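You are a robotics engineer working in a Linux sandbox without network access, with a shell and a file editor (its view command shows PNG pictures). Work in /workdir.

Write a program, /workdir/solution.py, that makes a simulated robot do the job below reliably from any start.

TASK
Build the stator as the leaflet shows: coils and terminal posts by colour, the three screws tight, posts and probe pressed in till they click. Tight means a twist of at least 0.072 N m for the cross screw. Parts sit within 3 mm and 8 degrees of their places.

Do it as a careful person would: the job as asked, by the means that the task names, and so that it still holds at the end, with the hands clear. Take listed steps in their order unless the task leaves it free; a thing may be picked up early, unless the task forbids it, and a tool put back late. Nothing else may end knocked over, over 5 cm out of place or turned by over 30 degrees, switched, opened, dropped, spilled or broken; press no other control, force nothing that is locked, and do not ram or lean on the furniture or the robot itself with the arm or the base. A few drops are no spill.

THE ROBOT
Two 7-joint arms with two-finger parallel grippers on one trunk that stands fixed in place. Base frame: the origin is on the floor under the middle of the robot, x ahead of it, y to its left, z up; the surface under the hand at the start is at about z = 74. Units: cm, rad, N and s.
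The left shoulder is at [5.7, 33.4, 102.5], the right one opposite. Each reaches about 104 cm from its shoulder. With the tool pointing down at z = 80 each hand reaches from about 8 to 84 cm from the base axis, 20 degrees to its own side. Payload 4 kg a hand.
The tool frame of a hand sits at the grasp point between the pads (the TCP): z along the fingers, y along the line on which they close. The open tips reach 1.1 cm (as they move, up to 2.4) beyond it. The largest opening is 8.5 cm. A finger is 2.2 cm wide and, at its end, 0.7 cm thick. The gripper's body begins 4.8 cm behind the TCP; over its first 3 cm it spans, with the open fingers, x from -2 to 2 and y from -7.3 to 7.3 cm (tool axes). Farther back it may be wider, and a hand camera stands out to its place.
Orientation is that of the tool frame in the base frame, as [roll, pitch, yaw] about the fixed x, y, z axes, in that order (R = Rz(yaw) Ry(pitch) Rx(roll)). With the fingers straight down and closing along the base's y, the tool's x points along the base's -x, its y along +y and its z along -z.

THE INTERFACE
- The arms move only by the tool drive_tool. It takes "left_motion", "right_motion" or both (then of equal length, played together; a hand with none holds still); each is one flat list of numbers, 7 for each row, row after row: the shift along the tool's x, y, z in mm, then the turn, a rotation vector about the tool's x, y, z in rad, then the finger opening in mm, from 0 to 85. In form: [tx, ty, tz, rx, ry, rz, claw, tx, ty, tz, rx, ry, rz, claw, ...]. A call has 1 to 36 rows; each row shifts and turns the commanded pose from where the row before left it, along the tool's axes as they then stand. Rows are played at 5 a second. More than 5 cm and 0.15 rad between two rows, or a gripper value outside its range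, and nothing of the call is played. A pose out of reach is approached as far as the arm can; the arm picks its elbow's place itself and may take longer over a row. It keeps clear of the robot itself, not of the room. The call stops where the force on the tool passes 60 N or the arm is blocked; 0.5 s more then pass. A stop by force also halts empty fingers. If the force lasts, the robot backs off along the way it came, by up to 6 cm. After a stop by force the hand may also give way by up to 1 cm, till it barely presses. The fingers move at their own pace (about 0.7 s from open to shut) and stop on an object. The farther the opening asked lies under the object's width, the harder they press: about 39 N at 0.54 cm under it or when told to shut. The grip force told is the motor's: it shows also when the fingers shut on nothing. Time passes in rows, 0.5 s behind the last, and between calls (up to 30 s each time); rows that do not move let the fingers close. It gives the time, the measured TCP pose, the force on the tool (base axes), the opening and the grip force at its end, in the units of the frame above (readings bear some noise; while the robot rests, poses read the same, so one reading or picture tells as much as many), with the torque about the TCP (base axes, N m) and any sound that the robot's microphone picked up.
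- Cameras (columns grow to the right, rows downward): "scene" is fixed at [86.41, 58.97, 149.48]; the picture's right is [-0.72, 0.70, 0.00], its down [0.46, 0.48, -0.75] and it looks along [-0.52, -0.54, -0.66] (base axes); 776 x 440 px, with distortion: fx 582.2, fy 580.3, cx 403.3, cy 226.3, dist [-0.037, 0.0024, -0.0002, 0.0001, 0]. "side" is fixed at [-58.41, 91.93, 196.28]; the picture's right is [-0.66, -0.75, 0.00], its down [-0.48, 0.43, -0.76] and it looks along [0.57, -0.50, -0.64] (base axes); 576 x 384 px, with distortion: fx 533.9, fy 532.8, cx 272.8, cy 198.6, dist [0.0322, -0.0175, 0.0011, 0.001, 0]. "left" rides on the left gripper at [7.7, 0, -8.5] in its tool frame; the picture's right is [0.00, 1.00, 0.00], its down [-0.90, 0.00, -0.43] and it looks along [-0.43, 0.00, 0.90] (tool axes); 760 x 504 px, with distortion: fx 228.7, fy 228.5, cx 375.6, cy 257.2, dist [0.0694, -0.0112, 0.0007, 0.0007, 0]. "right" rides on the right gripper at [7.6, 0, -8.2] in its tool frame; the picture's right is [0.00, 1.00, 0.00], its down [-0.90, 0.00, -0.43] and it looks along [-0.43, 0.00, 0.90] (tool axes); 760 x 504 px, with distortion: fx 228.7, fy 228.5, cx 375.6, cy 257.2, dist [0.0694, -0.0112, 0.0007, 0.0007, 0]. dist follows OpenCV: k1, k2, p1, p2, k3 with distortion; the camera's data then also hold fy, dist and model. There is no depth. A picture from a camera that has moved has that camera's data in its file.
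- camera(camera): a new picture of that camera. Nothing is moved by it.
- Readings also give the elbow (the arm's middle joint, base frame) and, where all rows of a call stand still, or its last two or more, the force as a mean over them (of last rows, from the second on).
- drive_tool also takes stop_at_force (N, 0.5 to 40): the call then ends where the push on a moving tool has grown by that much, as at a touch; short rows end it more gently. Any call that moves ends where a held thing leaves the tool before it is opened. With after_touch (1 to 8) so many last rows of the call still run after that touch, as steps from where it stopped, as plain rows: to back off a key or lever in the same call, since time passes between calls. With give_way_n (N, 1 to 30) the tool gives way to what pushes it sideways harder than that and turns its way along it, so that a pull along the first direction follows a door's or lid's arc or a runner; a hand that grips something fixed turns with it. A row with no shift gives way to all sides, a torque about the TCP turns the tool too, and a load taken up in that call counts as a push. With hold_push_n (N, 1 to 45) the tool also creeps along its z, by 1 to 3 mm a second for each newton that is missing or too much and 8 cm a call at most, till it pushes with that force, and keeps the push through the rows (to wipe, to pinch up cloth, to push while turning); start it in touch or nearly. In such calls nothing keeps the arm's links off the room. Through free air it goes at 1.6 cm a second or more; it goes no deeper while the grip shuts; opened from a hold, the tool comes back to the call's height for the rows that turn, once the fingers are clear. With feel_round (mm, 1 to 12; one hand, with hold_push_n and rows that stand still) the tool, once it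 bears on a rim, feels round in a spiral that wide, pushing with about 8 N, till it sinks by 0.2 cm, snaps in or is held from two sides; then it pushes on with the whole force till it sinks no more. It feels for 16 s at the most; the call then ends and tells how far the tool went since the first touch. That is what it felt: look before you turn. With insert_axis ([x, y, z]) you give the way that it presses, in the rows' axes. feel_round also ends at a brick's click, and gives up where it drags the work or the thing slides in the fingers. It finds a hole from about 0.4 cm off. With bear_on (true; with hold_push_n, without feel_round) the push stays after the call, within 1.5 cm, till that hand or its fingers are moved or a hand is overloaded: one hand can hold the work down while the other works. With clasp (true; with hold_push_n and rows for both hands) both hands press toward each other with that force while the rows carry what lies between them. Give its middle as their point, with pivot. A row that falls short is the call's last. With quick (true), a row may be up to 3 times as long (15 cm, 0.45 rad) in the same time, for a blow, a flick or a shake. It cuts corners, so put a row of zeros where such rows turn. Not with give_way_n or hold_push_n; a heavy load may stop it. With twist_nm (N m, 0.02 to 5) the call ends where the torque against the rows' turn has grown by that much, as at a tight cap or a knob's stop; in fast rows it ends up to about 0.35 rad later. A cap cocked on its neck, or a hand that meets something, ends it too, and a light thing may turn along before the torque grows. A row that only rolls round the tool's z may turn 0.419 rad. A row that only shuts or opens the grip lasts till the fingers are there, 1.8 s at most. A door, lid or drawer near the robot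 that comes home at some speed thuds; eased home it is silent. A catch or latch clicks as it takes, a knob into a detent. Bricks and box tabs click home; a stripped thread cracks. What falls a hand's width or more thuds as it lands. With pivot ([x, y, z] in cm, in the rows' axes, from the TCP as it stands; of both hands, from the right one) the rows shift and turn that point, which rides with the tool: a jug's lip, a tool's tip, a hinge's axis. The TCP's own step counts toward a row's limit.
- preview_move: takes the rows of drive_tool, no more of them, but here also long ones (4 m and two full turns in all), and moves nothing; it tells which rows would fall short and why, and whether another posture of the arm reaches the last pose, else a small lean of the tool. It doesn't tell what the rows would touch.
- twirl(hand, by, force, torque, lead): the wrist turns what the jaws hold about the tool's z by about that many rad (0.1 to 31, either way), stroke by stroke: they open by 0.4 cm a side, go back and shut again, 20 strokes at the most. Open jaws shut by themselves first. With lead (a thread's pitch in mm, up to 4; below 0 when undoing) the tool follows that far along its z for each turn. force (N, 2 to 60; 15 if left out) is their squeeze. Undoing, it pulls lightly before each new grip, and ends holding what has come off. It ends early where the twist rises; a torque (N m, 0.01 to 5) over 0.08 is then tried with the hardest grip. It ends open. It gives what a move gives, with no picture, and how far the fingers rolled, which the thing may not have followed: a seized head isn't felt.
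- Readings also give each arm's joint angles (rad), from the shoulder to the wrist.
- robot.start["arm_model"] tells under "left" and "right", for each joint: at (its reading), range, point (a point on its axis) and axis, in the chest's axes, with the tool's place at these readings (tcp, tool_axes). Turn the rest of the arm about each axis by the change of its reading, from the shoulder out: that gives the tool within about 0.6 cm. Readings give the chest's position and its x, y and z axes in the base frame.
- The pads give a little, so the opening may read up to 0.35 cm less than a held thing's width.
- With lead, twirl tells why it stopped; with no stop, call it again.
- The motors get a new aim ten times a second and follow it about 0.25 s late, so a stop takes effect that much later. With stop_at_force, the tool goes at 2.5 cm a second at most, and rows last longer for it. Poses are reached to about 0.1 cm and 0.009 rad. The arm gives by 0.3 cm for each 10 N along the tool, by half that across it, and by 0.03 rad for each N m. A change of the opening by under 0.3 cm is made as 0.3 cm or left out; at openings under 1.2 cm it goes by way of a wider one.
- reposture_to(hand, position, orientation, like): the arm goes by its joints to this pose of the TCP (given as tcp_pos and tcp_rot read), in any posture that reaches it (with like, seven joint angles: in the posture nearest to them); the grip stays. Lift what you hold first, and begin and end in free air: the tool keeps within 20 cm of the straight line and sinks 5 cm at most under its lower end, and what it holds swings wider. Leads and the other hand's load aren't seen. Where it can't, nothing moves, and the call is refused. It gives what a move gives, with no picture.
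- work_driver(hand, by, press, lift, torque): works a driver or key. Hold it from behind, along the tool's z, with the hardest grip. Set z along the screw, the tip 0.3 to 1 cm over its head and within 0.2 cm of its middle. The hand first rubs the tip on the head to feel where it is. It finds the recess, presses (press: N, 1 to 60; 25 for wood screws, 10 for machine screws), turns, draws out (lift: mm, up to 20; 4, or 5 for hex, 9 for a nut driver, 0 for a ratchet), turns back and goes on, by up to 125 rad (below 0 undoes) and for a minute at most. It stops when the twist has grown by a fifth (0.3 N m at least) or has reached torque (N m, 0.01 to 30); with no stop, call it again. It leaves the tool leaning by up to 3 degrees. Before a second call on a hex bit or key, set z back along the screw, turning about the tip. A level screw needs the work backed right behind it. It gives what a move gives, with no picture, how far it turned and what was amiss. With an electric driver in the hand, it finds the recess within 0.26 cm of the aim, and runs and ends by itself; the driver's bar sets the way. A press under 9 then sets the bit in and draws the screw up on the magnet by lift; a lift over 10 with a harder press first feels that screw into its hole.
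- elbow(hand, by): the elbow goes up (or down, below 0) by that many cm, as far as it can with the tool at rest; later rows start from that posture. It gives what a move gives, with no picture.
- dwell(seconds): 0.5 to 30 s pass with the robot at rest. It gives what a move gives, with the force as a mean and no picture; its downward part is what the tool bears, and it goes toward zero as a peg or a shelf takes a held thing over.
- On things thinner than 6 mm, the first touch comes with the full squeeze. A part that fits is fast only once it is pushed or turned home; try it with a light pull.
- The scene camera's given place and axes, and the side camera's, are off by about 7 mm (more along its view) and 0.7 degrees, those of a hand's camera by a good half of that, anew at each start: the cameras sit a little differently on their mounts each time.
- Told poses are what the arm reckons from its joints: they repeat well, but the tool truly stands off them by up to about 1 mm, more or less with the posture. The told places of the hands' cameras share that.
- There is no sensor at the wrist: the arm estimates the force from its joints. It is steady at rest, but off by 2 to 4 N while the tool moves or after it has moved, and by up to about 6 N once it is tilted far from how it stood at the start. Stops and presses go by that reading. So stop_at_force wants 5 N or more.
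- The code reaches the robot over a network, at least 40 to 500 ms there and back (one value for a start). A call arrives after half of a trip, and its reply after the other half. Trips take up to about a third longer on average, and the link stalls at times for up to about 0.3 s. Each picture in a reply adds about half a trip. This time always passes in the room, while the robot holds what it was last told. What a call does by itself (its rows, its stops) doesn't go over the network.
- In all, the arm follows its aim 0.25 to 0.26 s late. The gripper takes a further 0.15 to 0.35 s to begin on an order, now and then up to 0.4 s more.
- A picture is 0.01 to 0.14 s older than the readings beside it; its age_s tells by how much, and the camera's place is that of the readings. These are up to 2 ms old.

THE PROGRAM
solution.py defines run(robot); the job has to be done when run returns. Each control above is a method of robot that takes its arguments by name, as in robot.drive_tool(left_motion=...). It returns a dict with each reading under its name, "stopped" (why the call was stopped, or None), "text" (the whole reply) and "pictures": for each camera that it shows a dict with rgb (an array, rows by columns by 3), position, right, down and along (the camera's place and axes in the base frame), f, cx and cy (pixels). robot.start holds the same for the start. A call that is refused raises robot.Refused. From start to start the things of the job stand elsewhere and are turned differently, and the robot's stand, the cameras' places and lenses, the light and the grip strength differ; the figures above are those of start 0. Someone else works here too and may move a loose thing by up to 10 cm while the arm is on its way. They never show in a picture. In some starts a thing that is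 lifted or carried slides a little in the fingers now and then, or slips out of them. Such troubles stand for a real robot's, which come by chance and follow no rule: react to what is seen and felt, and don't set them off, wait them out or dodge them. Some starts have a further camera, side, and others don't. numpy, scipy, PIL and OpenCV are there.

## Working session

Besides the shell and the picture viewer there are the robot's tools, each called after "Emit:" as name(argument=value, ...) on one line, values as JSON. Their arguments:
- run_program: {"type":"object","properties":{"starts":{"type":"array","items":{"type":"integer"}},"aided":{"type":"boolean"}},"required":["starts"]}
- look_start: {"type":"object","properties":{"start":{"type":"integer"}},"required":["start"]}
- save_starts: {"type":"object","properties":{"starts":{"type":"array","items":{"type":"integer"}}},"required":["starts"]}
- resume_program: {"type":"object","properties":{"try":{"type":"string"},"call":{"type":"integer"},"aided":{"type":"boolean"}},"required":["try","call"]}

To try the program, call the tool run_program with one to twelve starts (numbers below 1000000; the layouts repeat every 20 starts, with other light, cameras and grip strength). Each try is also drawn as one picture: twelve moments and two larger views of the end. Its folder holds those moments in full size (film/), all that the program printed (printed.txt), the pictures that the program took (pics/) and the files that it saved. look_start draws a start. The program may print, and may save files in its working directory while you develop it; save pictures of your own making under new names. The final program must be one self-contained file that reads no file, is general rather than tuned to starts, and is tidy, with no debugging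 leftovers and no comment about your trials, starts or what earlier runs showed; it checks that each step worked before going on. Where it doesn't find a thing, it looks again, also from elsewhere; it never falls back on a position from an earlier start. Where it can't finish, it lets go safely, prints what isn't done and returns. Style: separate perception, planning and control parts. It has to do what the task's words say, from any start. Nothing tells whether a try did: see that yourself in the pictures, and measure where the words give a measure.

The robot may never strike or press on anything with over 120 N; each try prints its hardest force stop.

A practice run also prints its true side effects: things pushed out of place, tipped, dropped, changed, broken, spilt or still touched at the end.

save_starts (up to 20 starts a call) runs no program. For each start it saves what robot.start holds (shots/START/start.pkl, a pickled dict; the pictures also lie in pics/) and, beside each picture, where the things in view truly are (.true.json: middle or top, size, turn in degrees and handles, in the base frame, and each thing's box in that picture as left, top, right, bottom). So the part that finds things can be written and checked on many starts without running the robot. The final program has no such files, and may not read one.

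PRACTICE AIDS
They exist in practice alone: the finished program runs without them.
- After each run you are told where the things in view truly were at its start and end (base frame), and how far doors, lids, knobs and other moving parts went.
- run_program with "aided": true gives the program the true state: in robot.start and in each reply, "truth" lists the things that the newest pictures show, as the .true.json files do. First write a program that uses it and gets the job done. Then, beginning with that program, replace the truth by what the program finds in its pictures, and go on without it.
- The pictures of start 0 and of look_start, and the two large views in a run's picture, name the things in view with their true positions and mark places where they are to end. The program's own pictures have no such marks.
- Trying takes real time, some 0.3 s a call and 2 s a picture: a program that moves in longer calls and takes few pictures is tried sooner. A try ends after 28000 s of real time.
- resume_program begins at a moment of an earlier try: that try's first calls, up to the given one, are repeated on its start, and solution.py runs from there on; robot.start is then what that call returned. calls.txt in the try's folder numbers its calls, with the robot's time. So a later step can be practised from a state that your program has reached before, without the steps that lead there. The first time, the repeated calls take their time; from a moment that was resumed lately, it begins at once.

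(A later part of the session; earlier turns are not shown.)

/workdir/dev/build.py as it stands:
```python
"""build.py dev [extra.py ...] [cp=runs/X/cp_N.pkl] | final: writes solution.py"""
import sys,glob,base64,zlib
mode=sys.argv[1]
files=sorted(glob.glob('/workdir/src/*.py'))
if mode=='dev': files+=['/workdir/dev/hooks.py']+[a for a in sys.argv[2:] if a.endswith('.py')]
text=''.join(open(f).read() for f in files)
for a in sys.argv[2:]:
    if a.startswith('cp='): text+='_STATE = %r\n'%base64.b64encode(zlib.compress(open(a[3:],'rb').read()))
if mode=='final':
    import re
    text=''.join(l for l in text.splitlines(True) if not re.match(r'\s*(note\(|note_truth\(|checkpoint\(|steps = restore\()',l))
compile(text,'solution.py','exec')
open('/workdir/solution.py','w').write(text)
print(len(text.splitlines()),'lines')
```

```bash
cd /workdir; awk -F'[[ ]' '$2>=410 && $2<=487' runs/069_start218/log.txt | cut -c1-230 | grep -v drive_tool; echo; grep -h -A3 "in hand ring" runs/06[0-5]*/log.txt 2>/dev/null | grep lowered | head -20; grep -n "def in_fingers" -A14 src/*.py; grep -n "def in_seat" -A14 src/*.py
```

```text
[410 t=865 v65] TEST after recover [(array([ 45.8 , -14.77,  74.03]), array([0., 0., 1.]), np.float64(0.728836729694551))] [([45.6, -13.8, 75.6], 8)]
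[413 t=870 v66] pick ring right [ 45.86 -14.78  74.07] 0.66 [0.06 0.01 1.88 0.  ] 0
[413 t=870 v66]    TAKE ring at [ 45.86 -14.78  74.07] z [0. 0. 1.] perched False | tool at [ 48.91 -17.77  76.62] z [ 0.  0. -1.] open 3.0 [([45.6, -13.8, 75.6], 8)]
[416 t=878 v66] gripped True -0.01 1.89 [ 2.2 -0.7  2.2]
[421 t=886 v67] in hand ring 0.84 [ 0.06  0.09 -0.78] [2.96 6.48 2.28]
[421 t=886 v67]    truth connection ring [-0.01  0.91  0.9 ] tilt 7
[421 t=886 v67] housing [57.51 -9.91 74.07] None
[425 t=896 v67] lowered [0.05 0.04 0.57] [ 1.8 -1.1  1.8]
[427 t=898 v68] in hand ring 0.87 [-0.03 -0.01 -0.2 ] [-1.49 -2.21  0.42]
[427 t=898 v68]    truth connection ring [0.12 0.86 1.02] tilt 3
[427 t=898 v68] housing [57.51 -9.88 74.04] None
[429 t=904 v68] lowered [0.08 0.04 0.98] [1.  1.2 0.5]
[431 t=906 v69] in hand ring 0.88 [ 0.   -0.   -0.02] [-0.16 -0.06 -0.03]
[431 t=906 v69]    truth connection ring [0.13 0.83 0.88] tilt 1
[431 t=906 v69] housing [57.53 -9.87 74.05] None
[434 t=913 v69] lowered [0.03 0.05 1.04] [ 1.9 -0.3  2.7]
[436 t=915 v70] in hand ring 0.86 [-0.01 -0.   -0.03] [-0.21 -0.3   0.06]
[436 t=915 v70]    truth connection ring [0.11 0.84 0.92] tilt 1
[436 t=915 v70] housing [57.5  -9.92 74.08] None
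[440 t=923 v70] lowered [0.02 0.04 0.65] [2.2 0.2 1.9]
[442 t=924 v71] in hand ring 0.88 [ 0.    0.   -0.01] [-0.08 -0.06 -0.02]
[442 t=924 v71]    truth connection ring [0.03 0.83 0.97] tilt 1
[442 t=924 v71] housing [57.52 -9.9  74.08] None
[445 t=932 v71] lowered [-0.04 -0.05  0.93] [0.8 0.3 1.9]
[447 t=933 v72] in hand ring 0.86 [ 0. -0. -0.] [-0.11 -0.01  0.01]
[447 t=933 v72]    truth connection ring [0.12 0.88 0.89] tilt 1
[447 t=933 v72] housing [57.52 -9.88 74.09] None
[450 t=941 v72] lowered [ 0.05 -0.08  0.63] [ 1.6 -1.5  0.8]
[452 t=942 v73] in hand ring 0.86 [-0. -0. -0.] [-0.07 -0.11 -0.02]
[452 t=942 v73]    truth connection ring [0.06 0.88 0.9 ] tilt 0
[452 t=942 v73] housing [57.54 -9.88 74.08] None
[456 t=951 v73] lowered [-0.03  0.03  0.63] [ 0.9 -0.1  1.2]
[457 t=952 v73] SETBACK ring the ring won't go into its place
[458 t=954 v73] SETBACK in recovery there is no room for the ring
[459 t=955 v73] SETBACK in recovery there is no room for the ring
[467 t=974 v74] searched ring [54.    0.   74.03] [(array([58.24,  2.92, 74.02]), np.float64(0.83))]
[472 t=982 v76] pick ring right [58.27  2.96 74.06] 0.95 [0.06 0.   1.88 0.  ] 0
[472 t=982 v76]    TAKE ring at [58.27  2.96 74.06] z [0. 0. 1.] perched False | tool at [56.1   6.63 76.62] z [ 0.  0. -1.] open 3.0 [([58.4, 3.8, 74.9], 0)]
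[477 t=992 v76] gripped True -0.08 1.89 [ 3.4 -2.3 -0.6]
[482 t=999 v77] in hand ring 0.88 [ 0.05 -0.02  0.03] [-0.02  0.09 -0.14]
[482 t=999 v77]    truth connection ring [0.07 0.84 0.86] tilt 0
[482 t=999 v77] housing [57.51 -9.88 74.06] None
[484 t=1007 v77] lowered [0.01 0.   0.02] [2.  0.1 1.4]
[487 t=1010 v78] seated 0.84 [-0.01 -0.04  0.02] [-0.34 -0.1  -0.01]
[487 t=1010 v78]    truth connection ring [0.11 0.88 0.93] tilt 0
[487 t=1010 v78] TEST RESULT True 144

[208 t=482 v35] lowered [ 0.03 -0.08 -0.02] [-2.4  1.1  3.9]
[193 t=428 v36] lowered [ 0.03 -0.03  0.  ] [1.8 1.2 3.3]
src/24_scene.py:234:def in_fingers(view, kind, pose):
src/24_scene.py-235-    """Fits a held part, given and found in the tool frame. It may have slid or tipped between the pads."""
src/24_scene.py-236-    grip, pose = view.tool @ shift(z=fingertip(view.gap) - 0.5), view.tool @ pose
src/24_scene.py-237-    found = fit([view], kind.outline, pose, [0.12, 0.05, 0.05, 0.01, 0.02, 0.01], (3, 2, 1.5), grip)
src/24_scene.py-238-    if found.share < 0.75:
src/24_scene.py-239-        slides = ((0, 0, 0), (0.4, 0, 0), (-0.4, 0, 0), (0, 0.5, 0), (0, 1.0, 0), (0, 0, 0.15), (0, 0, -0.15))
src/24_scene.py-240-        slid = best_of(fit([view], kind.outline, grip @ shift(x, 0, z) @ turn(y=tip) @ inverse(grip) @ pose,
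src/24_scene.py-241-                           [0.3, 0.04, 0.3, 0.015, 0.1, 0.015], (6, 4, 3, 2, 1.5), grip) for x, z, tip in slides)
src/24_scene.py-242-        found = slid if slid.share > found.share + 0.12 else found
src/24_scene.py-243-    return replace(found, pose=inverse(view.tool) @ found.pose)
src/24_scene.py-244-
src/24_scene.py-245-
src/24_scene.py-246-def bit_in_view(view, pose):
src/24_scene.py-247-    """Fits the held driver's end, seen against the bench. It tips about the place where the pads hold it."""
src/24_scene.py-248-    grip = view.tool @ shift(z=fingertip(view.gap) - 1.2)
src/24_scene.py:255:def in_seat(view, kind, seat):
src/24_scene.py-256-    """Fits a part that was let go at its seat; it may have stuck higher up."""
src/24_scene.py-257-    return best_of(fit([view], kind.outline, raised(seat, height), [0.1, 0.1, 0.3, 0.02, 0.02, 0.03],
src/24_scene.py-258-                       pivot=shift(*apply(seat, kind.middle))) for height in (0, 0.8, 1.6))
src/24_scene.py-259-
src/24_scene.py-260-
src/24_scene.py-261-def gapes(view, mouth):
src/24_scene.py-262-    """Whether a screw's hole shows black in the ring's ear, with no bright head over it."""
src/24_scene.py-263-    grey = view.image.min(2)
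src/24_scene.py-264-    hole, head, ear = (view.sample(grey, view.project(mouth + spots))
src/24_scene.py-265-                       for spots in (around([0 * UP, *circle(0.12, 4, 0)], 0.06), circle(0.33, 16, 0.45),
src/24_scene.py-266-                                     circle(0.58, 16, 0)))
src/24_scene.py-267-    usual = np.percentile(ear, 40)
src/24_scene.py-268-    return hole.min() < 0.7 * usual and np.percentile(head, 85) < 1.35 * usual
src/24_scene.py-269-
```

```bash
cd /workdir; python dev/build.py final; python dev/lint.py; cp solution.py tmp/final70.py; rm -rf tmp/src_70; cp -r src tmp/src_70; diff tmp/final67.py solution.py; grep -n -i -E "note\(|checkpoint|truth|open\(|pickle|start [0-9]" solution.py; (cd dev; timeout 150 python dry.py 2 6 2>&1 | tail -6 | cut -c1-200); cmp solution.py tmp/final70.py && echo same
```

```text
3217 lines
unused ['__getitem__']
unused local rack_outline {'eye'}
unused local leaflet_outline {'eye'}
attrs never read []
1129a1130,1153
> def slanted_rings(view, near):
>     """Poses for the ring at any slant near a point, with its sockets on three patches of their colours."""
>     axes, scale = view.camera[:3, :3], np.linalg.norm(near - view.eye) / view.focal[0]
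>     sockets, choices = polar(SOCKET_CIRCLE, np.array(list(SOCKETS.values())), SOCKET_TOP - 0.4), []
>     for colour in SOCKETS:
>         mask = (view.material(colour) * view.clear > 127).astype(np.uint8)
>         stats, centres = cv2.connectedComponentsWithStats(mask)[2:]
>         rays, areas = view.rays(centres[1:]), stats[1:, cv2.CC_STAT_AREA] * scale ** 2
>         likely = (areas > 0.3) & (areas < 12) & (np.linalg.norm(np.cross(unit(rays), near - view.eye), axis=1) < 16)
>         choices.append(rays[likely] @ axes[:, :2])
>     for patches in itertools.product(*choices):
>         _, turns, places = cv2.solveP3P(sockets, np.array(patches), np.eye(3), None, cv2.SOLVEPNP_AP3P)
>         for way, place in zip(turns, places):
>             if np.isfinite([way, place]).all():
>                 yield view.camera @ shift(*place.ravel()) @ turn(*way.ravel())
> 
> 
> def likeness(view, pattern, pose):
>     """How well a pattern fits in one pose, from 0 to 1."""
>     values = [view.shows(material, view.project(points[view.sees(points)])) for material, points in pattern.placed(pose)
>               if view.sees(points).any()]
>     return np.exp(np.mean([np.log(0.04 + 0.96 * value.mean()) for value in values])) if len(values) > 4 else 0
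> 
> 
1357a1382,1383
>         if kind is RING and kind in self.strays:
>             things += self.propped_ring(view)
1440a1467,1481
>     def propped_ring(self, view):
>         """The ring, if it leans against the stator or lies on top of it."""
>         def is_possible(pose):
>             lowest = apply(pose, circle(RING_OUTER, 12, 0))[:, 2].min() - self.bench
>             return (pose[2, 2] > 0 and -1.2 < lowest < 9 and distance(pose[:3, 3], self.housing.middle) < 14
>                     and self.is_perched(Thing(RING, pose)))
> 
>         poses = sorted(filter(is_possible, slanted_rings(view, self.housing.middle + 4 * UP)),
>                        key=lambda pose: -likeness(view, RING.pattern, pose))
>         fits = [fit([view], ring_outline, pose, [0.6, 0.6, 0.6, 0.1, 0.1, 0.1], (7, 5, 3, 2, 1.5))
>                 for pose in poses[:3] + [ring.pose for ring in self.loose(RING) if self.is_perched(ring)]]
>         rings = [Thing(RING, found.pose, (likeness(view, RING.pattern, found.pose) + found.share) / 2)
>                  for found in fits if found.share > 0.45 and is_possible(found.pose)]
>         return [ring for ring in sorted(rings, key=lambda ring: -ring.score)[:1] if ring.score > 0.54]
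> 
1442c1483,1485
<         """Whether a peg lies on top of the rack, or the driver has an end up in the air."""
---
>         """Whether a peg lies on top of the rack, or the driver or the ring is partly up in the air."""
>         if thing.kind is RING:
>             return thing.middle[2] > self.bench + 0.9
1840c1883
<     Fingers that shut on nothing try again, deeper by the reserve.
---
>     Fingers that shut on nothing try again, deeper by the reserve. One that is aslant is come to along the fingers.
1850a1894
>     aslant: bool = False
1860a1905,1909
> def ring_grasps(angles, leans=(0,)):
>     inner = np.sqrt(RING_INNER ** 2 - PAD_HALF_WIDTH ** 2)
>     return [grasp for angle in angles for grasp in radial_grasps(angle, inner, RING_OUTER, 0.15, leans)]
> 
> 
1862,1863c1911,1912
< RING_GRASPS = [grasp for angle in rad([0, 68, 112, 180, 235, 305])
<                for grasp in radial_grasps(angle, np.sqrt(RING_INNER ** 2 - PAD_HALF_WIDTH ** 2), RING_OUTER, 0.15)]
---
> RING_GRASPS = ring_grasps(rad([0, 68, 112, 180, 235, 305]))
> LEANING_RING_GRASPS = ring_grasps(rad([0, 65, 90, 115, 175, 195, 220, 240, 300, 320, 340]), rad([0, -18, 18, -35, 35]))
1927c1976
<     """Wide grasps across a peg that doesn't lie on the bench, whose pose is known less well."""
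---
>     """Wide grasps across a peg or the ring that doesn't lie on the bench, whose pose is known less well."""
1928a1978,1981
>     if thing.kind is RING:
>         tilts = [angle_between((thing.pose @ grasp.tool)[:3, 2], -UP) for grasp in LEANING_RING_GRASPS]
>         return [replace(grasp, opening=grasp.width + play, cost=0.1 * grasp.cost + 3 * tilt - play, slack=0.2,
>                         aslant=True) for grasp, tilt in zip(LEANING_RING_GRASPS, tilts) for play in (1.0, 1.9)]
1981c2034
<     if thing.stands or thing.kind is SCREWDRIVER:
---
>     if thing.stands or thing.kind in (SCREWDRIVER, RING):
2567c2620
<         arm.rise(HOVER if thing.kind is SCREWDRIVER and self.scene.is_perched(thing) else CARRY)
---
>         arm.rise(HOVER if self.scene.is_perched(thing) and not thing.kind.is_small else CARRY)
2574c2627
<         if grasp.low:
---
>         if grasp.low or grasp.aslant:
2575a2629
>         if grasp.low:
2795c2849
< TRIES, PATIENCE = 8, 1500.0
---
> TRIES, PATIENCE = 12, 1500.0
2884c2938,2939
<             plan = self.handler.plan_transfer([thing for thing in things if thing.stands], goals, housing)
---
>             ready = [thing for thing in things if thing.stands and not self.scene.is_perched(thing)]
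>             plan = self.handler.plan_transfer(ready, goals, housing)
2 sim 1257 cpu 59 ok redCL redCL lowCL lowCL lueCL lueCL ringL crewR crewL crewR DRVR <0> <0> <0> (down) luePR redPR lowPR robeR
6 sim 1287 cpu 56 ok redCL redCL lowCL lowCL lueCL lueCL ringL crewR crewR (down) crewR crewR DRVR <6> <6> <0> (down) luePR redPR lowPR robeR
same
```

Emit:
run_program(starts=[126,127,128,129,130,131,132,133,134,135,136,137], aided=false)

```text
start 126: the program ran to its end; ended at 2867 s after 895 calls; force stops 0; side effects: st driver on the floor; picture: runs/070_start126/film.png
truly, at the start (base frame, cm): stator housing middle [68.7, 7.7, 77.3], turned -114.0 degrees; red stator coil middle [45.2, 15.4, 77.1], turned -122.0 degrees; yellow stator coil middle [68.7, 31.9, 77.1], turned 3.0 degrees; blue stator coil middle [48.0, 27.1, 77.1], turned -102.0 degrees; red stator coil middle [59.5, 33.2, 77.1], turned 26.0 degrees; yellow stator coil middle [54.2, 23.7, 77.1], turned 89.0 degrees; blue stator coil middle [55.1, 17.6, 77.1], turned 171.0 degrees; connection ring middle [50.4, -12.8, 74.9], turned 39.0 degrees; cross screw middle [71.4, -6.9, 74.3], turned -52.0 degrees; cross screw middle [73.9, -10.0, 74.4], turned 29.0 degrees; cross screw middle [68.0, -19.4, 75.4], turned -90.0 degrees; red terminal post middle [76.5, -27.1, 74.7], turned -163.0 degrees; yellow terminal post middle [83.2, -35.9, 74.7], turned 13.0 degrees; blue terminal post middle [77.3, -13.9, 74.7], turned -3.0 degrees; temperature probe middle [76.9, -32.6, 74.7], turned 25.0 degrees; cross screwdriver middle [53.9, -33.2, 75.5], turned -30.0 degrees
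truly, at the end (base frame, cm): stator housing middle [68.7, 7.7, 77.3], turned -114.0 degrees; red stator coil middle [67.4, 4.8, 78.4], turned -115.0 degrees; yellow stator coil middle [66.8, 10.3, 78.4], turned 126.0 degrees; blue stator coil middle [72.0, 8.1, 78.4], turned 6.0 degrees; red stator coil middle [69.9, 10.7, 78.4], turned 66.0 degrees; yellow stator coil middle [70.7, 5.2, 78.4], turned -54.0 degrees; blue stator coil middle [65.6, 7.4, 78.4], turned -175.0 degrees; connection ring middle [67.9, 8.1, 81.5], turned -113.0 degrees; cross screw middle [63.1, 10.2, 80.7], turned -113.0 degrees; cross screw middle [73.9, 10.9, 80.7], turned -158.0 degrees; cross screw middle [69.9, 1.7, 80.7], turned -98.0 degrees; red terminal post middle [68.2, 12.1, 83.2], turned -71.0 degrees; yellow terminal post middle [65.2, 5.1, 83.2], turned -66.0 degrees; blue terminal post middle [72.8, 6.0, 83.2], turned 57.0 degrees; temperature probe middle [66.2, 2.0, 79.8], turned -38.0 degrees
red coils: the red coil has got away
screw 1: the screw has got away
laying the screwdriver down: the screwdriver has got away
putting the screwdriver back: no screwdriver is to be had
Not done: putting the screwdriver back

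start 127: the program ran to its end; ended at 2210 s after 650 calls; force stops 0; side effects: none; picture: runs/070_start127/film.png
truly, at the start (base frame, cm): stator housing middle [52.0, 8.3, 77.3], turned -110.0 degrees; red stator coil middle [45.4, 24.1, 77.1], turned -95.0 degrees; yellow stator coil middle [54.5, 32.0, 77.1], turned -86.0 degrees; blue stator coil middle [34.2, 39.7, 77.1], turned -45.0 degrees; red stator coil middle [56.0, 38.6, 77.1], turned 12.0 degrees; yellow stator coil middle [58.2, 21.8, 77.1], turned 103.0 degrees; blue stator coil middle [38.6, 31.6, 77.1], turned 120.0 degrees; connection ring middle [42.6, -15.2, 74.9], turned 166.0 degrees; cross screw middle [60.3, -6.2, 74.3], turned -101.0 degrees; cross screw middle [53.0, -9.0, 74.3], turned 144.0 degrees; cross screw middle [61.9, -20.9, 74.3], turned 12.0 degrees; red terminal post middle [54.2, -26.3, 74.7], turned 165.0 degrees; yellow terminal post middle [73.3, -28.6, 74.7], turned -1.0 degrees; blue terminal post middle [67.6, -23.3, 74.7], turned 110.0 degrees; temperature probe middle [70.2, -34.0, 74.7], turned 89.0 degrees; cross screwdriver middle [47.6, -35.4, 75.5], turned -14.0 degrees
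truly, at the end (base frame, cm): stator housing middle [52.0, 8.3, 77.3], turned -110.0 degrees; red stator coil middle [50.9, 5.3, 78.4], turned -112.0 degrees; yellow stator coil middle [54.2, 5.8, 78.4], turned -50.0 degrees; blue stator coil middle [55.3, 8.9, 78.4], turned 9.0 degrees; red stator coil middle [53.1, 11.4, 78.4], turned 68.0 degrees; yellow stator coil middle [50.0, 10.8, 78.4], turned 130.0 degrees; blue stator coil middle [48.9, 7.8, 78.4], turned -170.0 degrees; connection ring middle [51.2, 8.6, 81.5], turned -110.0 degrees; cross screw middle [45.5, 7.7, 75.6], turned -53.0 degrees; cross screw middle [53.6, 2.4, 81.2], turned -82.0 degrees; cross screw middle [57.0, 11.8, 81.2], turned -111.0 degrees; red terminal post middle [54.2, -26.3, 74.7], turned 165.0 degrees; yellow terminal post middle [73.3, -28.6, 74.7], turned -1.0 degrees; blue terminal post middle [61.5, -27.8, 74.7], turned -1.0 degrees; temperature probe middle [70.2, -34.0, 74.7], turned 89.0 degrees; cross screwdriver middle [47.6, -35.4, 75.5], turned -14.0 degrees
screw 1: the screw has got away
screw 3: the screw has got away
screw 3: the screw has got away
screw 3: no screw is to be had
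Not done: screw 3, tightening screw 1, tightening screw 2, tightening screw 3, laying the screwdriver down, blue post, red post, yellow post, probe, putting the screwdriver back

start 128: the program ran to its end; ended at 1933 s after 646 calls; force stops 0; side effects: none; picture: runs/070_start128/film.png
truly, at the start (base frame, cm): stator housing middle [42.6, 3.7, 77.3], turned 180.0 degrees; red stator coil middle [33.2, 16.4, 77.1], turned 84.0 degrees; yellow stator coil middle [41.6, 28.2, 77.1], turned 142.0 degrees; blue stator coil middle [28.3, 41.5, 77.1], turned -82.0 degrees; red stator coil middle [39.3, 35.1, 77.1], turned -66.0 degrees; yellow stator coil middle [42.0, 20.1, 77.1], turned 167.0 degrees; blue stator coil middle [32.1, 31.2, 77.1], turned 165.0 degrees; connection ring middle [35.3, -16.6, 74.9], turned 81.0 degrees; cross screw middle [60.7, -16.7, 74.3], turned -131.0 degrees; cross screw middle [53.8, -4.2, 74.3], turned -2.0 degrees; cross screw middle [44.9, -14.2, 74.3], turned -70.0 degrees; red terminal post middle [67.2, -27.5, 74.7], turned -93.0 degrees; yellow terminal post middle [48.5, -30.9, 74.7], turned -95.0 degrees; blue terminal post middle [58.9, -23.3, 74.7], turned 22.0 degrees; temperature probe middle [56.2, -44.9, 74.7], turned 16.0 degrees; leaflet middle [70.7, 11.0, 87.3], turned -101.0 degrees
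truly, at the end (base frame, cm): stator housing middle [42.6, 3.7, 77.3], turned 180.0 degrees; red stator coil middle [45.9, 3.7, 78.4], turned -1.0 degrees; yellow stator coil middle [44.2, 6.4, 78.4], turned 59.0 degrees; blue stator coil middle [44.2, 0.8, 78.4], turned -60.0 degrees; red stator coil middle [39.4, 3.7, 78.4], turned 180.0 degrees; yellow stator coil middle [40.9, 0.8, 78.4], turned -120.0 degrees; blue stator coil middle [41.0, 6.5, 78.4], turned 119.0 degrees; connection ring middle [42.6, 4.5, 81.5], turned 180.0 degrees; cross screw middle [37.6, 0.2, 80.7], turned -175.0 degrees; cross screw middle [42.7, 9.8, 80.7], turned -87.0 degrees; cross screw middle [47.6, 0.1, 80.7], turned -76.0 degrees; red terminal post middle [46.4, 5.8, 83.2], turned -43.0 degrees; yellow terminal post middle [38.8, 5.9, 83.2], turned -115.0 degrees; blue terminal post middle [42.6, -0.8, 83.2], turned -62.0 degrees; temperature probe middle [36.3, 3.7, 79.8], turned -74.0 degrees; cross screwdriver middle [35.2, -28.4, 75.5], turned 7.0 degrees
The stator is built.

start 129: the program ran to its end; ended at 2008 s after 672 calls; force stops 0; side effects: none; picture: runs/070_start129/film.png
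truly, at the start (base frame, cm): stator housing middle [41.6, 5.4, 77.3], turned -152.0 degrees; red stator coil middle [28.9, 19.9, 77.1], turned -28.0 degrees; yellow stator coil middle [49.6, 26.5, 77.1], turned 104.0 degrees; blue stator coil middle [38.9, 37.9, 77.1], turned 179.0 degrees; red stator coil middle [57.4, 28.6, 77.1], turned -81.0 degrees; yellow stator coil middle [47.0, 19.3, 77.1], turned -147.0 degrees; blue stator coil middle [35.7, 31.0, 77.1], turned -33.0 degrees; connection ring middle [33.8, -13.1, 74.9], turned -83.0 degrees; cross screw middle [67.4, -10.3, 74.3], turned 26.0 degrees; cross screw middle [59.6, -6.6, 74.3], turned -75.0 degrees; cross screw middle [56.4, -18.2, 74.3], turned 37.0 degrees; red terminal post middle [66.5, -32.5, 74.7], turned 23.0 degrees; yellow terminal post middle [66.4, -14.6, 74.7], turned -123.0 degrees; blue terminal post middle [73.1, -10.7, 74.7], turned 127.0 degrees; temperature probe middle [39.8, -38.3, 74.7], turned -129.0 degrees; cross screwdriver middle [35.9, -28.6, 75.5], turned -21.0 degrees
truly, at the end (base frame, cm): stator housing middle [41.6, 5.4, 77.3], turned -152.0 degrees; red stator coil middle [44.5, 6.9, 78.4], turned 28.0 degrees; yellow stator coil middle [41.7, 8.6, 78.4], turned 90.0 degrees; blue stator coil middle [38.9, 7.2, 78.4], turned 149.0 degrees; red stator coil middle [38.7, 3.9, 78.4], turned -151.0 degrees; yellow stator coil middle [41.6, 2.1, 78.4], turned -92.0 degrees; blue stator coil middle [44.3, 3.6, 78.4], turned -33.0 degrees; connection ring middle [41.2, 6.1, 81.5], turned -152.0 degrees; cross screw middle [47.6, 4.7, 80.7], turned -26.0 degrees; cross screw middle [38.8, -0.1, 80.7], turned -122.0 degrees; cross screw middle [38.7, 10.8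, 80.7], turned 87.0 degrees; red terminal post middle [43.9, 9.1, 83.2], turned -46.0 degrees; yellow terminal post middle [37.2, 5.5, 83.2], turned -101.0 degrees; blue terminal post middle [43.7, 1.5, 83.2], turned -85.0 degrees; temperature probe middle [36.0, 2.4, 79.8], turned 104.0 degrees; cross screwdriver middle [36.0, -27.4, 75.5], turned -22.0 degrees
The stator is built.

start 130: the program ran to its end; ended at 1978 s after 620 calls; force stops 0; side effects: none; picture: runs/070_start130/film.png
truly, at the start (base frame, cm): stator housing middle [58.9, 3.5, 77.3], turned 177.0 degrees; red stator coil middle [40.7, 4.4, 77.1], turned -141.0 degrees; yellow stator coil middle [38.1, 13.5, 77.1], turned 158.0 degrees; blue stator coil middle [31.0, 31.4, 77.1], turned -121.0 degrees; red stator coil middle [56.2, 36.0, 77.1], turned -146.0 degrees; yellow stator coil middle [43.8, 11.8, 77.1], turned -166.0 degrees; blue stator coil middle [38.8, 23.1, 77.1], turned 133.0 degrees; connection ring middle [41.6, -8.3, 74.9], turned -102.0 degrees; cross screw middle [56.0, -9.2, 74.4], turned 133.0 degrees; cross screw middle [45.6, -18.5, 74.3], turned -129.0 degrees; cross screw middle [61.4, -9.9, 74.3], turned -46.0 degrees; red terminal post middle [68.7, -25.6, 74.7], turned -89.0 degrees; yellow terminal post middle [72.0, -31.7, 74.7], turned -145.0 degrees; blue terminal post middle [51.8, -29.9, 74.7], turned -1.0 degrees; temperature probe middle [66.9, -45.7, 74.7], turned 48.0 degrees; cross screwdriver middle [45.1, -36.8, 75.5], turned -14.0 degrees
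truly, at the end (base frame, cm): stator housing middle [58.9, 3.5, 77.3], turned 177.0 degrees; red stator coil middle [55.8, 3.7, 78.4], turned 177.0 degrees; yellow stator coil middle [57.2, 0.8, 78.4], turned -122.0 degrees; blue stator coil middle [60.5, 0.6, 78.4], turned -62.0 degrees; red stator coil middle [62.1, 3.3, 78.4], turned -2.0 degrees; yellow stator coil middle [60.8, 6.2, 78.4], turned 59.0 degrees; blue stator coil middle [57.5, 6.4, 78.4], turned 117.0 degrees; connection ring middle [59.0, 4.3, 81.5], turned 177.0 degrees; cross screw middle [59.2, 9.6, 80.7], turned 69.0 degrees; cross screw middle [53.8, 0.3, 80.7], turned -155.0 degrees; red terminal post middle [62.9, 5.5, 83.2], turned -123.0 degrees; yellow terminal post middle [55.3, 5.8, 83.2], turned -55.0 degrees; blue terminal post middle [58.7, -0.9, 83.2], turned -133.0 degrees; temperature probe middle [52.6, 3.8, 79.8], turned -77.0 degrees; cross screwdriver middle [46.2, -36.6, 75.5], turned -15.0 degrees
red coils: the red coil has got away
The stator is built.

start 131: the program ran to its end; ended at 1950 s after 585 calls; force stops 0; side effects: none; picture: runs/070_start131/film.png
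truly, at the start (base frame, cm): stator housing middle [37.1, -8.2, 77.3], turned 13.0 degrees; red stator coil middle [28.7, 8.0, 77.1], turned -60.0 degrees; yellow stator coil middle [47.1, 17.6, 77.1], turned -27.0 degrees; blue stator coil middle [30.9, 27.7, 77.1], turned -159.0 degrees; red stator coil middle [53.4, 24.1, 77.1], turned -99.0 degrees; yellow stator coil middle [46.4, 7.5, 77.1], turned -33.0 degrees; blue stator coil middle [39.9, 5.3, 77.1], turned 149.0 degrees; connection ring middle [36.2, -29.6, 74.9], turned 28.0 degrees; cross screw middle [58.2, -25.9, 74.3], turned -94.0 degrees; cross screw middle [53.0, -25.8, 75.4], turned -90.0 degrees; cross screw middle [47.2, -38.7, 74.3], turned 39.0 degrees; red terminal post middle [64.6, -34.0, 74.7], turned 84.0 degrees; yellow terminal post middle [59.1, -40.4, 74.7], turned 24.0 degrees; blue terminal post middle [58.7, -35.9, 74.7], turned 34.0 degrees; temperature probe middle [54.1, -51.9, 74.7], turned -98.0 degrees; cross screwdriver middle [38.8, -45.2, 75.5], turned 9.0 degrees
truly, at the end (base frame, cm): stator housing middle [37.2, -8.3, 77.3], turned 13.0 degrees; red stator coil middle [40.3, -7.5, 78.4], turned 15.0 degrees; yellow stator coil middle [36.3, -11.4, 78.4], turned -106.0 degrees; blue stator coil middle [39.4, -10.6, 78.4], turned -46.0 degrees; red stator coil middle [34.0, -9.0, 78.4], turned -166.0 degrees; yellow stator coil middle [38.1, -5.2, 78.4], turned 75.0 degrees; blue stator coil middle [34.9, -5.9, 78.4], turned 134.0 degrees; connection ring middle [37.3, -9.1, 81.5], turned 14.0 degrees; cross screw middle [38.6, -14.2, 80.7], turned 177.0 degrees; cross screw middle [41.2, -3.7, 80.7], turned -98.0 degrees; red terminal post middle [34.0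, -11.3, 83.2], turned -133.0 degrees; yellow terminal post middle [41.4, -9.5, 83.2], turned -106.0 degrees; blue terminal post middle [36.0, -4.0, 83.2], turned -105.0 degrees; temperature probe middle [43.3, -6.8, 79.8], turned -120.0 degrees; cross screwdriver middle [39.7, -45.1, 75.5], turned 7.0 degrees
The stator is built.

start 132: the program ran to its end; ended at 2013 s after 621 calls; force stops 0; side effects: none; picture: runs/070_start132/film.png
truly, at the start (base frame, cm): stator housing middle [50.3, 2.5, 77.3], turned -11.0 degrees; red stator coil middle [46.3, 15.2, 77.1], turned -17.0 degrees; yellow stator coil middle [49.3, 33.0, 77.1], turned 30.0 degrees; blue stator coil middle [49.7, 22.3, 77.1], turned -177.0 degrees; red stator coil middle [68.6, 33.9, 77.1], turned 44.0 degrees; yellow stator coil middle [61.1, 22.1, 77.1], turned -142.0 degrees; blue stator coil middle [40.1, 23.3, 77.1], turned -113.0 degrees; connection ring middle [45.1, -22.1, 74.9], turned 173.0 degrees; cross screw middle [57.6, -9.2, 74.3], turned -86.0 degrees; cross screw middle [57.0, -14.5, 74.3], turned -77.0 degrees; cross screw middle [57.5, -23.4, 74.3], turned -128.0 degrees; red terminal post middle [63.0, -26.6, 76.1], turned -90.0 degrees; yellow terminal post middle [52.1, -44.4, 74.7], turned -154.0 degrees; blue terminal post middle [77.9, -25.0, 74.7], turned 25.0 degrees; temperature probe middle [69.1, -37.6, 74.7], turned 33.0 degrees; cross screwdriver middle [44.9, -35.3, 75.5], turned -4.0 degrees
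truly, at the end (base frame, cm): stator housing middle [50.2, 2.6, 77.3], turned -11.0 degrees; red stator coil middle [53.4, 2.0, 78.4], turned -11.0 degrees; yellow stator coil middle [52.3, 5.0, 78.4], turned 50.0 degrees; blue stator coil middle [49.1, 5.6, 78.4], turned 108.0 degrees; red stator coil middle [47.1, 3.2, 78.4], turned 169.0 degrees; yellow stator coil middle [48.1, 0.1, 78.4], turned -131.0 degrees; blue stator coil middle [51.3, -0.5, 78.4], turned -71.0 degrees; connection ring middle [50.0, 1.7, 81.5], turned -12.0 degrees; cross screw middle [55.8, 5.1, 80.7], turned -110.0 degrees; cross screw middle [49.1, -3.4, 80.7], turned -167.0 degrees; cross screw middle [46.0, 7.0, 80.7], turned -126.0 degrees; red terminal post middle [46.0, 1.2, 83.2], turned -72.0 degrees; yellow terminal post middle [53.5, -0.3, 83.2], turned -119.0 degrees; blue terminal post middle [51.1, 6.9, 83.2], turned -101.0 degrees; temperature probe middle [56.4, 1.4, 79.8], turned -87.0 degrees; cross screwdriver middle [45.9, -35.4, 75.5], turned -3.0 degrees
The stator is built.

start 133: the program ran to its end; ended at 1770 s after 608 calls; force stops 0; side effects: none; picture: runs/070_start133/film.png
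truly, at the start (base frame, cm): stator housing middle [29.3, 4.2, 77.3], turned 169.0 degrees; red stator coil middle [42.0, 12.6, 77.1], turned 154.0 degrees; yellow stator coil middle [44.8, 34.7, 77.1], turned -61.0 degrees; blue stator coil middle [33.0, 47.3, 77.1], turned -59.0 degrees; red stator coil middle [45.6, 44.2, 77.1], turned -19.0 degrees; yellow stator coil middle [41.9, 28.0, 77.1], turned -162.0 degrees; blue stator coil middle [23.8, 34.1, 77.1], turned -128.0 degrees; connection ring middle [28.5, -15.8, 74.9], turned 25.0 degrees; cross screw middle [39.4, -8.3, 74.3], turned 93.0 degrees; cross screw middle [48.0, -15.8, 75.4], turned -90.0 degrees; cross screw middle [40.9, -25.9, 74.3], turned 14.0 degrees; red terminal post middle [42.0, -22.1, 74.7], turned -2.0 degrees; yellow terminal post middle [62.6, -25.3, 74.7], turned -72.0 degrees; blue terminal post middle [56.8, -20.9, 74.7], turned -48.0 degrees; temperature probe middle [45.9, -40.8, 74.7], turned 68.0 degrees; leaflet middle [63.4, 6.9, 87.3], turned -85.0 degrees
truly, at the end (base frame, cm): stator housing middle [29.3, 4.2, 77.3], turned 169.0 degrees; red stator coil middle [26.2, 4.8, 78.4], turned 170.0 degrees; yellow stator coil middle [31.5, 6.6, 78.4], turned 50.0 degrees; blue stator coil middle [30.4, 1.1, 78.4], turned -72.0 degrees; red stator coil middle [32.5, 3.5, 78.4], turned -10.0 degrees; yellow stator coil middle [27.2, 1.7, 78.4], turned -132.0 degrees; blue stator coil middle [28.2, 7.2, 78.4], turned 109.0 degrees; connection ring middle [29.5, 5.1, 81.5], turned 169.0 degrees; red terminal post middle [33.5, 5.6, 83.2], turned -41.0 degrees; yellow terminal post middle [26.0, 7.1, 83.2], turned -57.0 degrees; blue terminal post middle [28.5,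 -0.1, 83.2], turned -163.0 degrees; temperature probe middle [23.1, 5.4, 79.8], turned -23.0 degrees; cross screwdriver middle [30.5, -34.0, 75.5], turned -2.0 degrees
The stator is built.

start 134: the program ran to its end; ended at 2855 s after 871 calls; force stops 0; side effects: none; picture: runs/070_start134/film.png
truly, at the start (base frame, cm): stator housing middle [35.4, -6.1, 77.3], turned 130.0 degrees; red stator coil middle [29.6, 13.4, 77.1], turned 106.0 degrees; yellow stator coil middle [46.0, 10.5, 77.1], turned 180.0 degrees; blue stator coil middle [40.7, 23.2, 77.1], turned -158.0 degrees; red stator coil middle [48.7, 26.7, 77.1], turned 177.0 degrees; yellow stator coil middle [37.3, 9.0, 77.1], turned 89.0 degrees; blue stator coil middle [34.2, 20.8, 77.1], turned -54.0 degrees; connection ring middle [29.8, -28.0, 74.9], turned -42.0 degrees; cross screw middle [50.9, -6.5, 74.4], turned 14.0 degrees; cross screw middle [55.8, -6.7, 74.3], turned 124.0 degrees; cross screw middle [41.7, -32.0, 74.3], turned -98.0 degrees; red terminal post middle [61.4, -22.3, 74.7], turned 168.0 degrees; yellow terminal post middle [54.0, -37.8, 74.7], turned -179.0 degrees; blue terminal post middle [68.1, -20.0, 74.7], turned -13.0 degrees; temperature probe middle [62.6, -44.1, 74.7], turned -72.0 degrees; leaflet middle [71.5, 5.2, 87.3], turned -89.0 degrees
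truly, at the end (base frame, cm): stator housing middle [35.4, -6.1, 77.3], turned 130.0 degrees; red stator coil middle [37.5, -8.6, 78.4], turned -48.0 degrees; yellow stator coil middle [32.3, -6.6, 78.4], turned -170.0 degrees; blue stator coil middle [36.5, -3.0, 78.4], turned 70.0 degrees; red stator coil middle [33.4, -3.6, 78.4], turned 129.0 degrees; yellow stator coil middle [38.6, -5.6, 78.4], turned 9.0 degrees; blue stator coil middle [34.3, -9.1, 78.4], turned -111.0 degrees; connection ring middle [36.1, -5.6, 81.5], turned 130.0 degrees; cross screw middle [29.5, -4.4, 80.7], turned 152.0 degrees; cross screw middle [35.9, -12.1, 80.7], turned -156.0 degrees; cross screw middle [40.1, -2.2, 80.7], turned 124.0 degrees; red terminal post middle [39.6, -7.6, 83.2], turned -82.0 degrees; yellow terminal post middle [34.7, -1.8, 83.2], turned -109.0 degrees; blue terminal post middle [32.1, -8.9, 83.2], turned -81.0 degrees; temperature probe middle [31.4, -1.2, 79.8], turned 26.0 degrees; cross screwdriver middle [32.2, -45.3, 75.5], turned 2.0 degrees
screw 3: the screw has got away
screw 3: the screw has got away
probe: the probe has got away
The stator is built.

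start 135: the program ran to its end; ended at 2325 s after 782 calls; force stops 0; side effects: none; picture: runs/070_start135/film.png
truly, at the start (base frame, cm): stator housing middle [48.2, 1.8, 77.3], turned -113.0 degrees; red stator coil middle [36.7, 20.8, 77.1], turned 36.0 degrees; yellow stator coil middle [53.7, 18.1, 77.1], turned 35.0 degrees; blue stator coil middle [31.3, 50.2, 77.1], turned -22.0 degrees; red stator coil middle [32.7, 37.6, 77.1], turned 107.0 degrees; yellow stator coil middle [46.2, 23.6, 77.1], turned -160.0 degrees; blue stator coil middle [40.8, 31.2, 77.1], turned -90.0 degrees; connection ring middle [36.2, -21.0, 74.9], turned 172.0 degrees; cross screw middle [61.4, 2.0, 74.3], turned 21.0 degrees; cross screw middle [63.1, -12.9, 74.3], turned 3.0 degrees; cross screw middle [63.7, -4.8, 74.3], turned -17.0 degrees; red terminal post middle [62.6, -26.9, 74.7], turned -71.0 degrees; yellow terminal post middle [69.3, -23.0, 74.7], turned 4.0 degrees; blue terminal post middle [63.6, -21.2, 74.7], turned 22.0 degrees; temperature probe middle [51.4, -39.4, 74.7], turned 73.0 degrees; cross screwdriver middle [37.9, -34.7, 75.5], turned 6.0 degrees
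truly, at the end (base frame, cm): stator housing middle [48.2, 1.7, 77.3], turned -113.0 degrees; red stator coil middle [49.5, 4.7, 78.4], turned 67.0 degrees; yellow stator coil middle [50.1, -0.9, 78.4], turned -52.0 degrees; blue stator coil middle [51.4, 2.1, 78.4], turned 6.0 degrees; red stator coil middle [46.9, -1.2, 78.4], turned -114.0 degrees; yellow stator coil middle [46.2, 4.3, 78.4], turned 128.0 degrees; blue stator coil middle [45.0, 1.3, 78.4], turned -173.0 degrees; connection ring middle [47.4, 2.1, 81.5], turned -113.0 degrees; cross screw middle [49.4, -4.2, 80.7], turned -155.0 degrees; cross screw middle [53.4, 4.9, 80.7], turned -87.0 degrees; cross screw middle [42.6, 4.2, 80.7], turned -23.0 degrees; red terminal post middle [47.6, 6.1, 83.2], turned -33.0 degrees; yellow terminal post middle [44.7, -0.9, 83.2], turned -52.0 degrees; blue terminal post middle [52.2, 0.0, 83.2], turned -83.0 degrees; temperature probe middle [45.7, -4.0, 79.8], turned -128.0 degrees; cross screwdriver middle [38.8, -34.7, 75.5], turned 5.0 degrees
tightening screw 3: the screwdriver doesn't sit straight in the hand
The stator is built.

start 136: the program ran to its end; ended at 2795 s after 816 calls; force stops 0; side effects: none; picture: runs/070_start136/film.png
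truly, at the start (base frame, cm): stator housing middle [67.6, -3.1, 77.3], turned -69.0 degrees; red stator coil middle [48.9, 2.6, 77.1], turned 75.0 degrees; yellow stator coil middle [50.0, 26.3, 77.1], turned -164.0 degrees; blue stator coil middle [58.9, 36.0, 77.1], turned 87.0 degrees; red stator coil middle [69.3, 32.6, 77.1], turned -166.0 degrees; yellow stator coil middle [58.5, 13.7, 77.1], turned 46.0 degrees; blue stator coil middle [43.4, 27.4, 77.1], turned -158.0 degrees; connection ring middle [47.7, -20.2, 74.9], turned 168.0 degrees; cross screw middle [53.8, -3.2, 74.3], turned -140.0 degrees; cross screw middle [60.4, -18.1, 74.3], turned -122.0 degrees; cross screw middle [63.0, -25.0, 74.3], turned 115.0 degrees; red terminal post middle [61.9, -32.8, 74.7], turned -160.0 degrees; yellow terminal post middle [57.5, -31.9, 74.7], turned -80.0 degrees; blue terminal post middle [76.8, -29.3, 74.7], turned -160.0 degrees; temperature probe middle [57.7, -25.5, 74.7], turned -180.0 degrees; cross screwdriver middle [50.4, -41.0, 75.5], turned -14.0 degrees
truly, at the end (base frame, cm): stator housing middle [67.6, -3.1, 77.3], turned -69.0 degrees; red stator coil middle [68.8, -6.0, 78.4], turned -70.0 degrees; yellow stator coil middle [70.8, -3.6, 78.4], turned -7.0 degrees; blue stator coil middle [69.7, -0.6, 78.4], turned 52.0 degrees; red stator coil middle [66.4, -0.1, 78.4], turned 111.0 degrees; yellow stator coil middle [64.4, -2.6, 78.4], turned 172.0 degrees; blue stator coil middle [65.6, -5.6, 78.4], turned -129.0 degrees; connection ring middle [66.8, -3.4, 81.5], turned -68.0 degrees; cross screw middle [72.7, -6.5, 80.7], turned 72.0 degrees; cross screw middle [69.0, 2.8, 80.7], turned 171.0 degrees; cross screw middle [61.9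, -5.3, 80.7], turned -161.0 degrees; red terminal post middle [64.2, -0.3, 83.2], turned -142.0 degrees; yellow terminal post middle [67.0, -7.4, 83.2], turned -139.0 degrees; blue terminal post middle [71.7, -1.4, 83.2], turned -132.0 degrees; temperature probe middle [69.9, -8.9, 79.8], turned -128.0 degrees; cross screwdriver middle [51.2, -40.9, 75.5], turned -13.0 degrees
tightening screw 2: the screw doesn't get tight
The stator is built.

start 137: the program ran to its end; ended at 1898 s after 593 calls; force stops 0; side effects: none; picture: runs/070_start137/film.png
truly, at the start (base frame, cm): stator housing middle [56.9, 1.6, 77.3], turned -16.0 degrees; red stator coil middle [44.7, 14.9, 77.1], turned -134.0 degrees; yellow stator coil middle [56.1, 29.1, 77.1], turned 111.0 degrees; blue stator coil middle [38.9, 41.0, 77.1], turned 0.0 degrees; red stator coil middle [61.7, 41.9, 77.1], turned 63.0 degrees; yellow stator coil middle [41.4, 8.1, 77.1], turned 31.0 degrees; blue stator coil middle [45.0, 29.0, 77.1], turned -112.0 degrees; connection ring middle [43.4, -16.9, 74.9], turned 20.0 degrees; cross screw middle [72.8, -17.4, 74.3], turned -104.0 degrees; cross screw middle [71.0, -11.4, 74.3], turned 30.0 degrees; cross screw middle [67.8, -19.7, 74.4], turned 118.0 degrees; red terminal post middle [50.9, -35.3, 74.7], turned 171.0 degrees; yellow terminal post middle [45.3, -42.3, 74.7], turned -56.0 degrees; blue terminal post middle [63.0, -23.0, 76.1], turned -90.0 degrees; temperature probe middle [68.9, -36.6, 74.7], turned 141.0 degrees; cross screwdriver middle [50.4, -28.9, 75.5], turned 1.0 degrees
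truly, at the end (base frame, cm): stator housing middle [56.9, 1.7, 77.3], turned -16.0 degrees; red stator coil middle [53.7, 2.5, 78.4], turned 164.0 degrees; yellow stator coil middle [54.6, -0.6, 78.4], turned -136.0 degrees; blue stator coil middle [56.1, 4.9, 78.4], turned 104.0 degrees; red stator coil middle [60.0, 0.8, 78.4], turned -16.0 degrees; yellow stator coil middle [59.2, 3.9, 78.4], turned 45.0 degrees; blue stator coil middle [57.7, -1.4, 78.4], turned -75.0 degrees; connection ring middle [56.6, 0.9, 81.5], turned -16.0 degrees; cross screw middle [55.2, -4.2, 80.7], turned -71.0 degrees; cross screw middle [62.6, 3.7, 80.7], turned -145.0 degrees; cross screw middle [53.0, 6.4, 80.7], turned -112.0 degrees; red terminal post middle [52.6, 0.6, 83.2], turned -85.0 degrees; yellow terminal post middle [59.9, -1.5, 83.2], turned -92.0 degrees; blue terminal post middle [58.1, 5.9, 83.2], turned -60.0 degrees; temperature probe middle [62.9, 0.0, 79.8], turned -104.0 degrees; cross screwdriver middle [51.3, -28.9, 75.9], turned 0.0 degrees
The stator is built.
```

```bash
cd /workdir; cmp solution.py tmp/final70.py && echo "solution.py = the build that ran"; ls runs/070_start133; ls runs/070_start133/film; ls runs/070_start133/pics | tail -8; tail -5 runs/070_start133/calls.txt | cut -c1-250; grep -c . runs/070_start133/calls.txt; grep work_driver runs/070_start133/calls.txt | cut -c1-260; cat dev/t94.py
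```

```text
solution.py = the build that ran
calls.txt
film
film.png
pics
printed.txt
solution.py
00_0s.png
01_56s.png
02_123s.png
03_177s.png
04_246s.png
05_345s.png
06_478s.png
07_675s.png
08_1063s.png
09_1316s.png
10_1538s.png
11_1770s.png
604_left.json
604_left.png
621_right.json
621_right.png
644_left.json
644_left.png
662_left.json
662_left.png
604 1758.5 s reposture_to
605 1762.4 s reposture_to
606 1762.5 s camera
607 1767.7 s reposture_to
608 1769.5 s reposture_to
608
323 675.0 s work_driver
330 701.2 s work_driver
344 778.6 s work_driver
345 828.2 s work_driver
346 875.8 s work_driver
347 888.6 s work_driver
365 972.8 s work_driver
366 1019.0 s work_driver
367 1063.3 s work_driver
368 1070.9 s work_driver
388 1170.2 s work_driver
389 1218.1 s work_driver
390 1247.6 s work_driver
391 1262.0 s work_driver
from lib import *
# t94.py rundir x y z radius pics...
d='/workdir/runs/'+sys.argv[1]; p=np.array(list(map(float,sys.argv[2:5]))); R=float(sys.argv[5]); ims=[]
for k in sys.argv[6:]:
    f=glob.glob(f'{d}/pics/{int(k):03d}_*.png')[0]; j=json.load(open(f[:-3]+'json')); j=j.get('camera',j) if isinstance(j.get('camera'),dict) else j
    rgb=np.array(Image.open(f).convert('RGB')); q=p-np.array(j['position']); c=np.array([q@np.array(j[a]) for a in ('right','down','along')])
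    uv=np.array([j['cx'],j['cy']])+j['f']*c[:2]/c[2]; r=R*j['f']/np.linalg.norm(q); s=330/(2*r)
    im=cv2.warpAffine(rgb,np.array([[s,0,-(uv[0]-r)*s],[0,s,-(uv[1]-r)*s]]),(330,330),flags=cv2.INTER_CUBIC) if R else cv2.resize(rgb,(497,330))
    cv2.putText(im,k,(5,18),0,.6,(255,255,255),2); ims.append(Image.fromarray(im))
mont(ims,min(len(ims),5 if R else 3),'/workdir/tmp/m.png')
```

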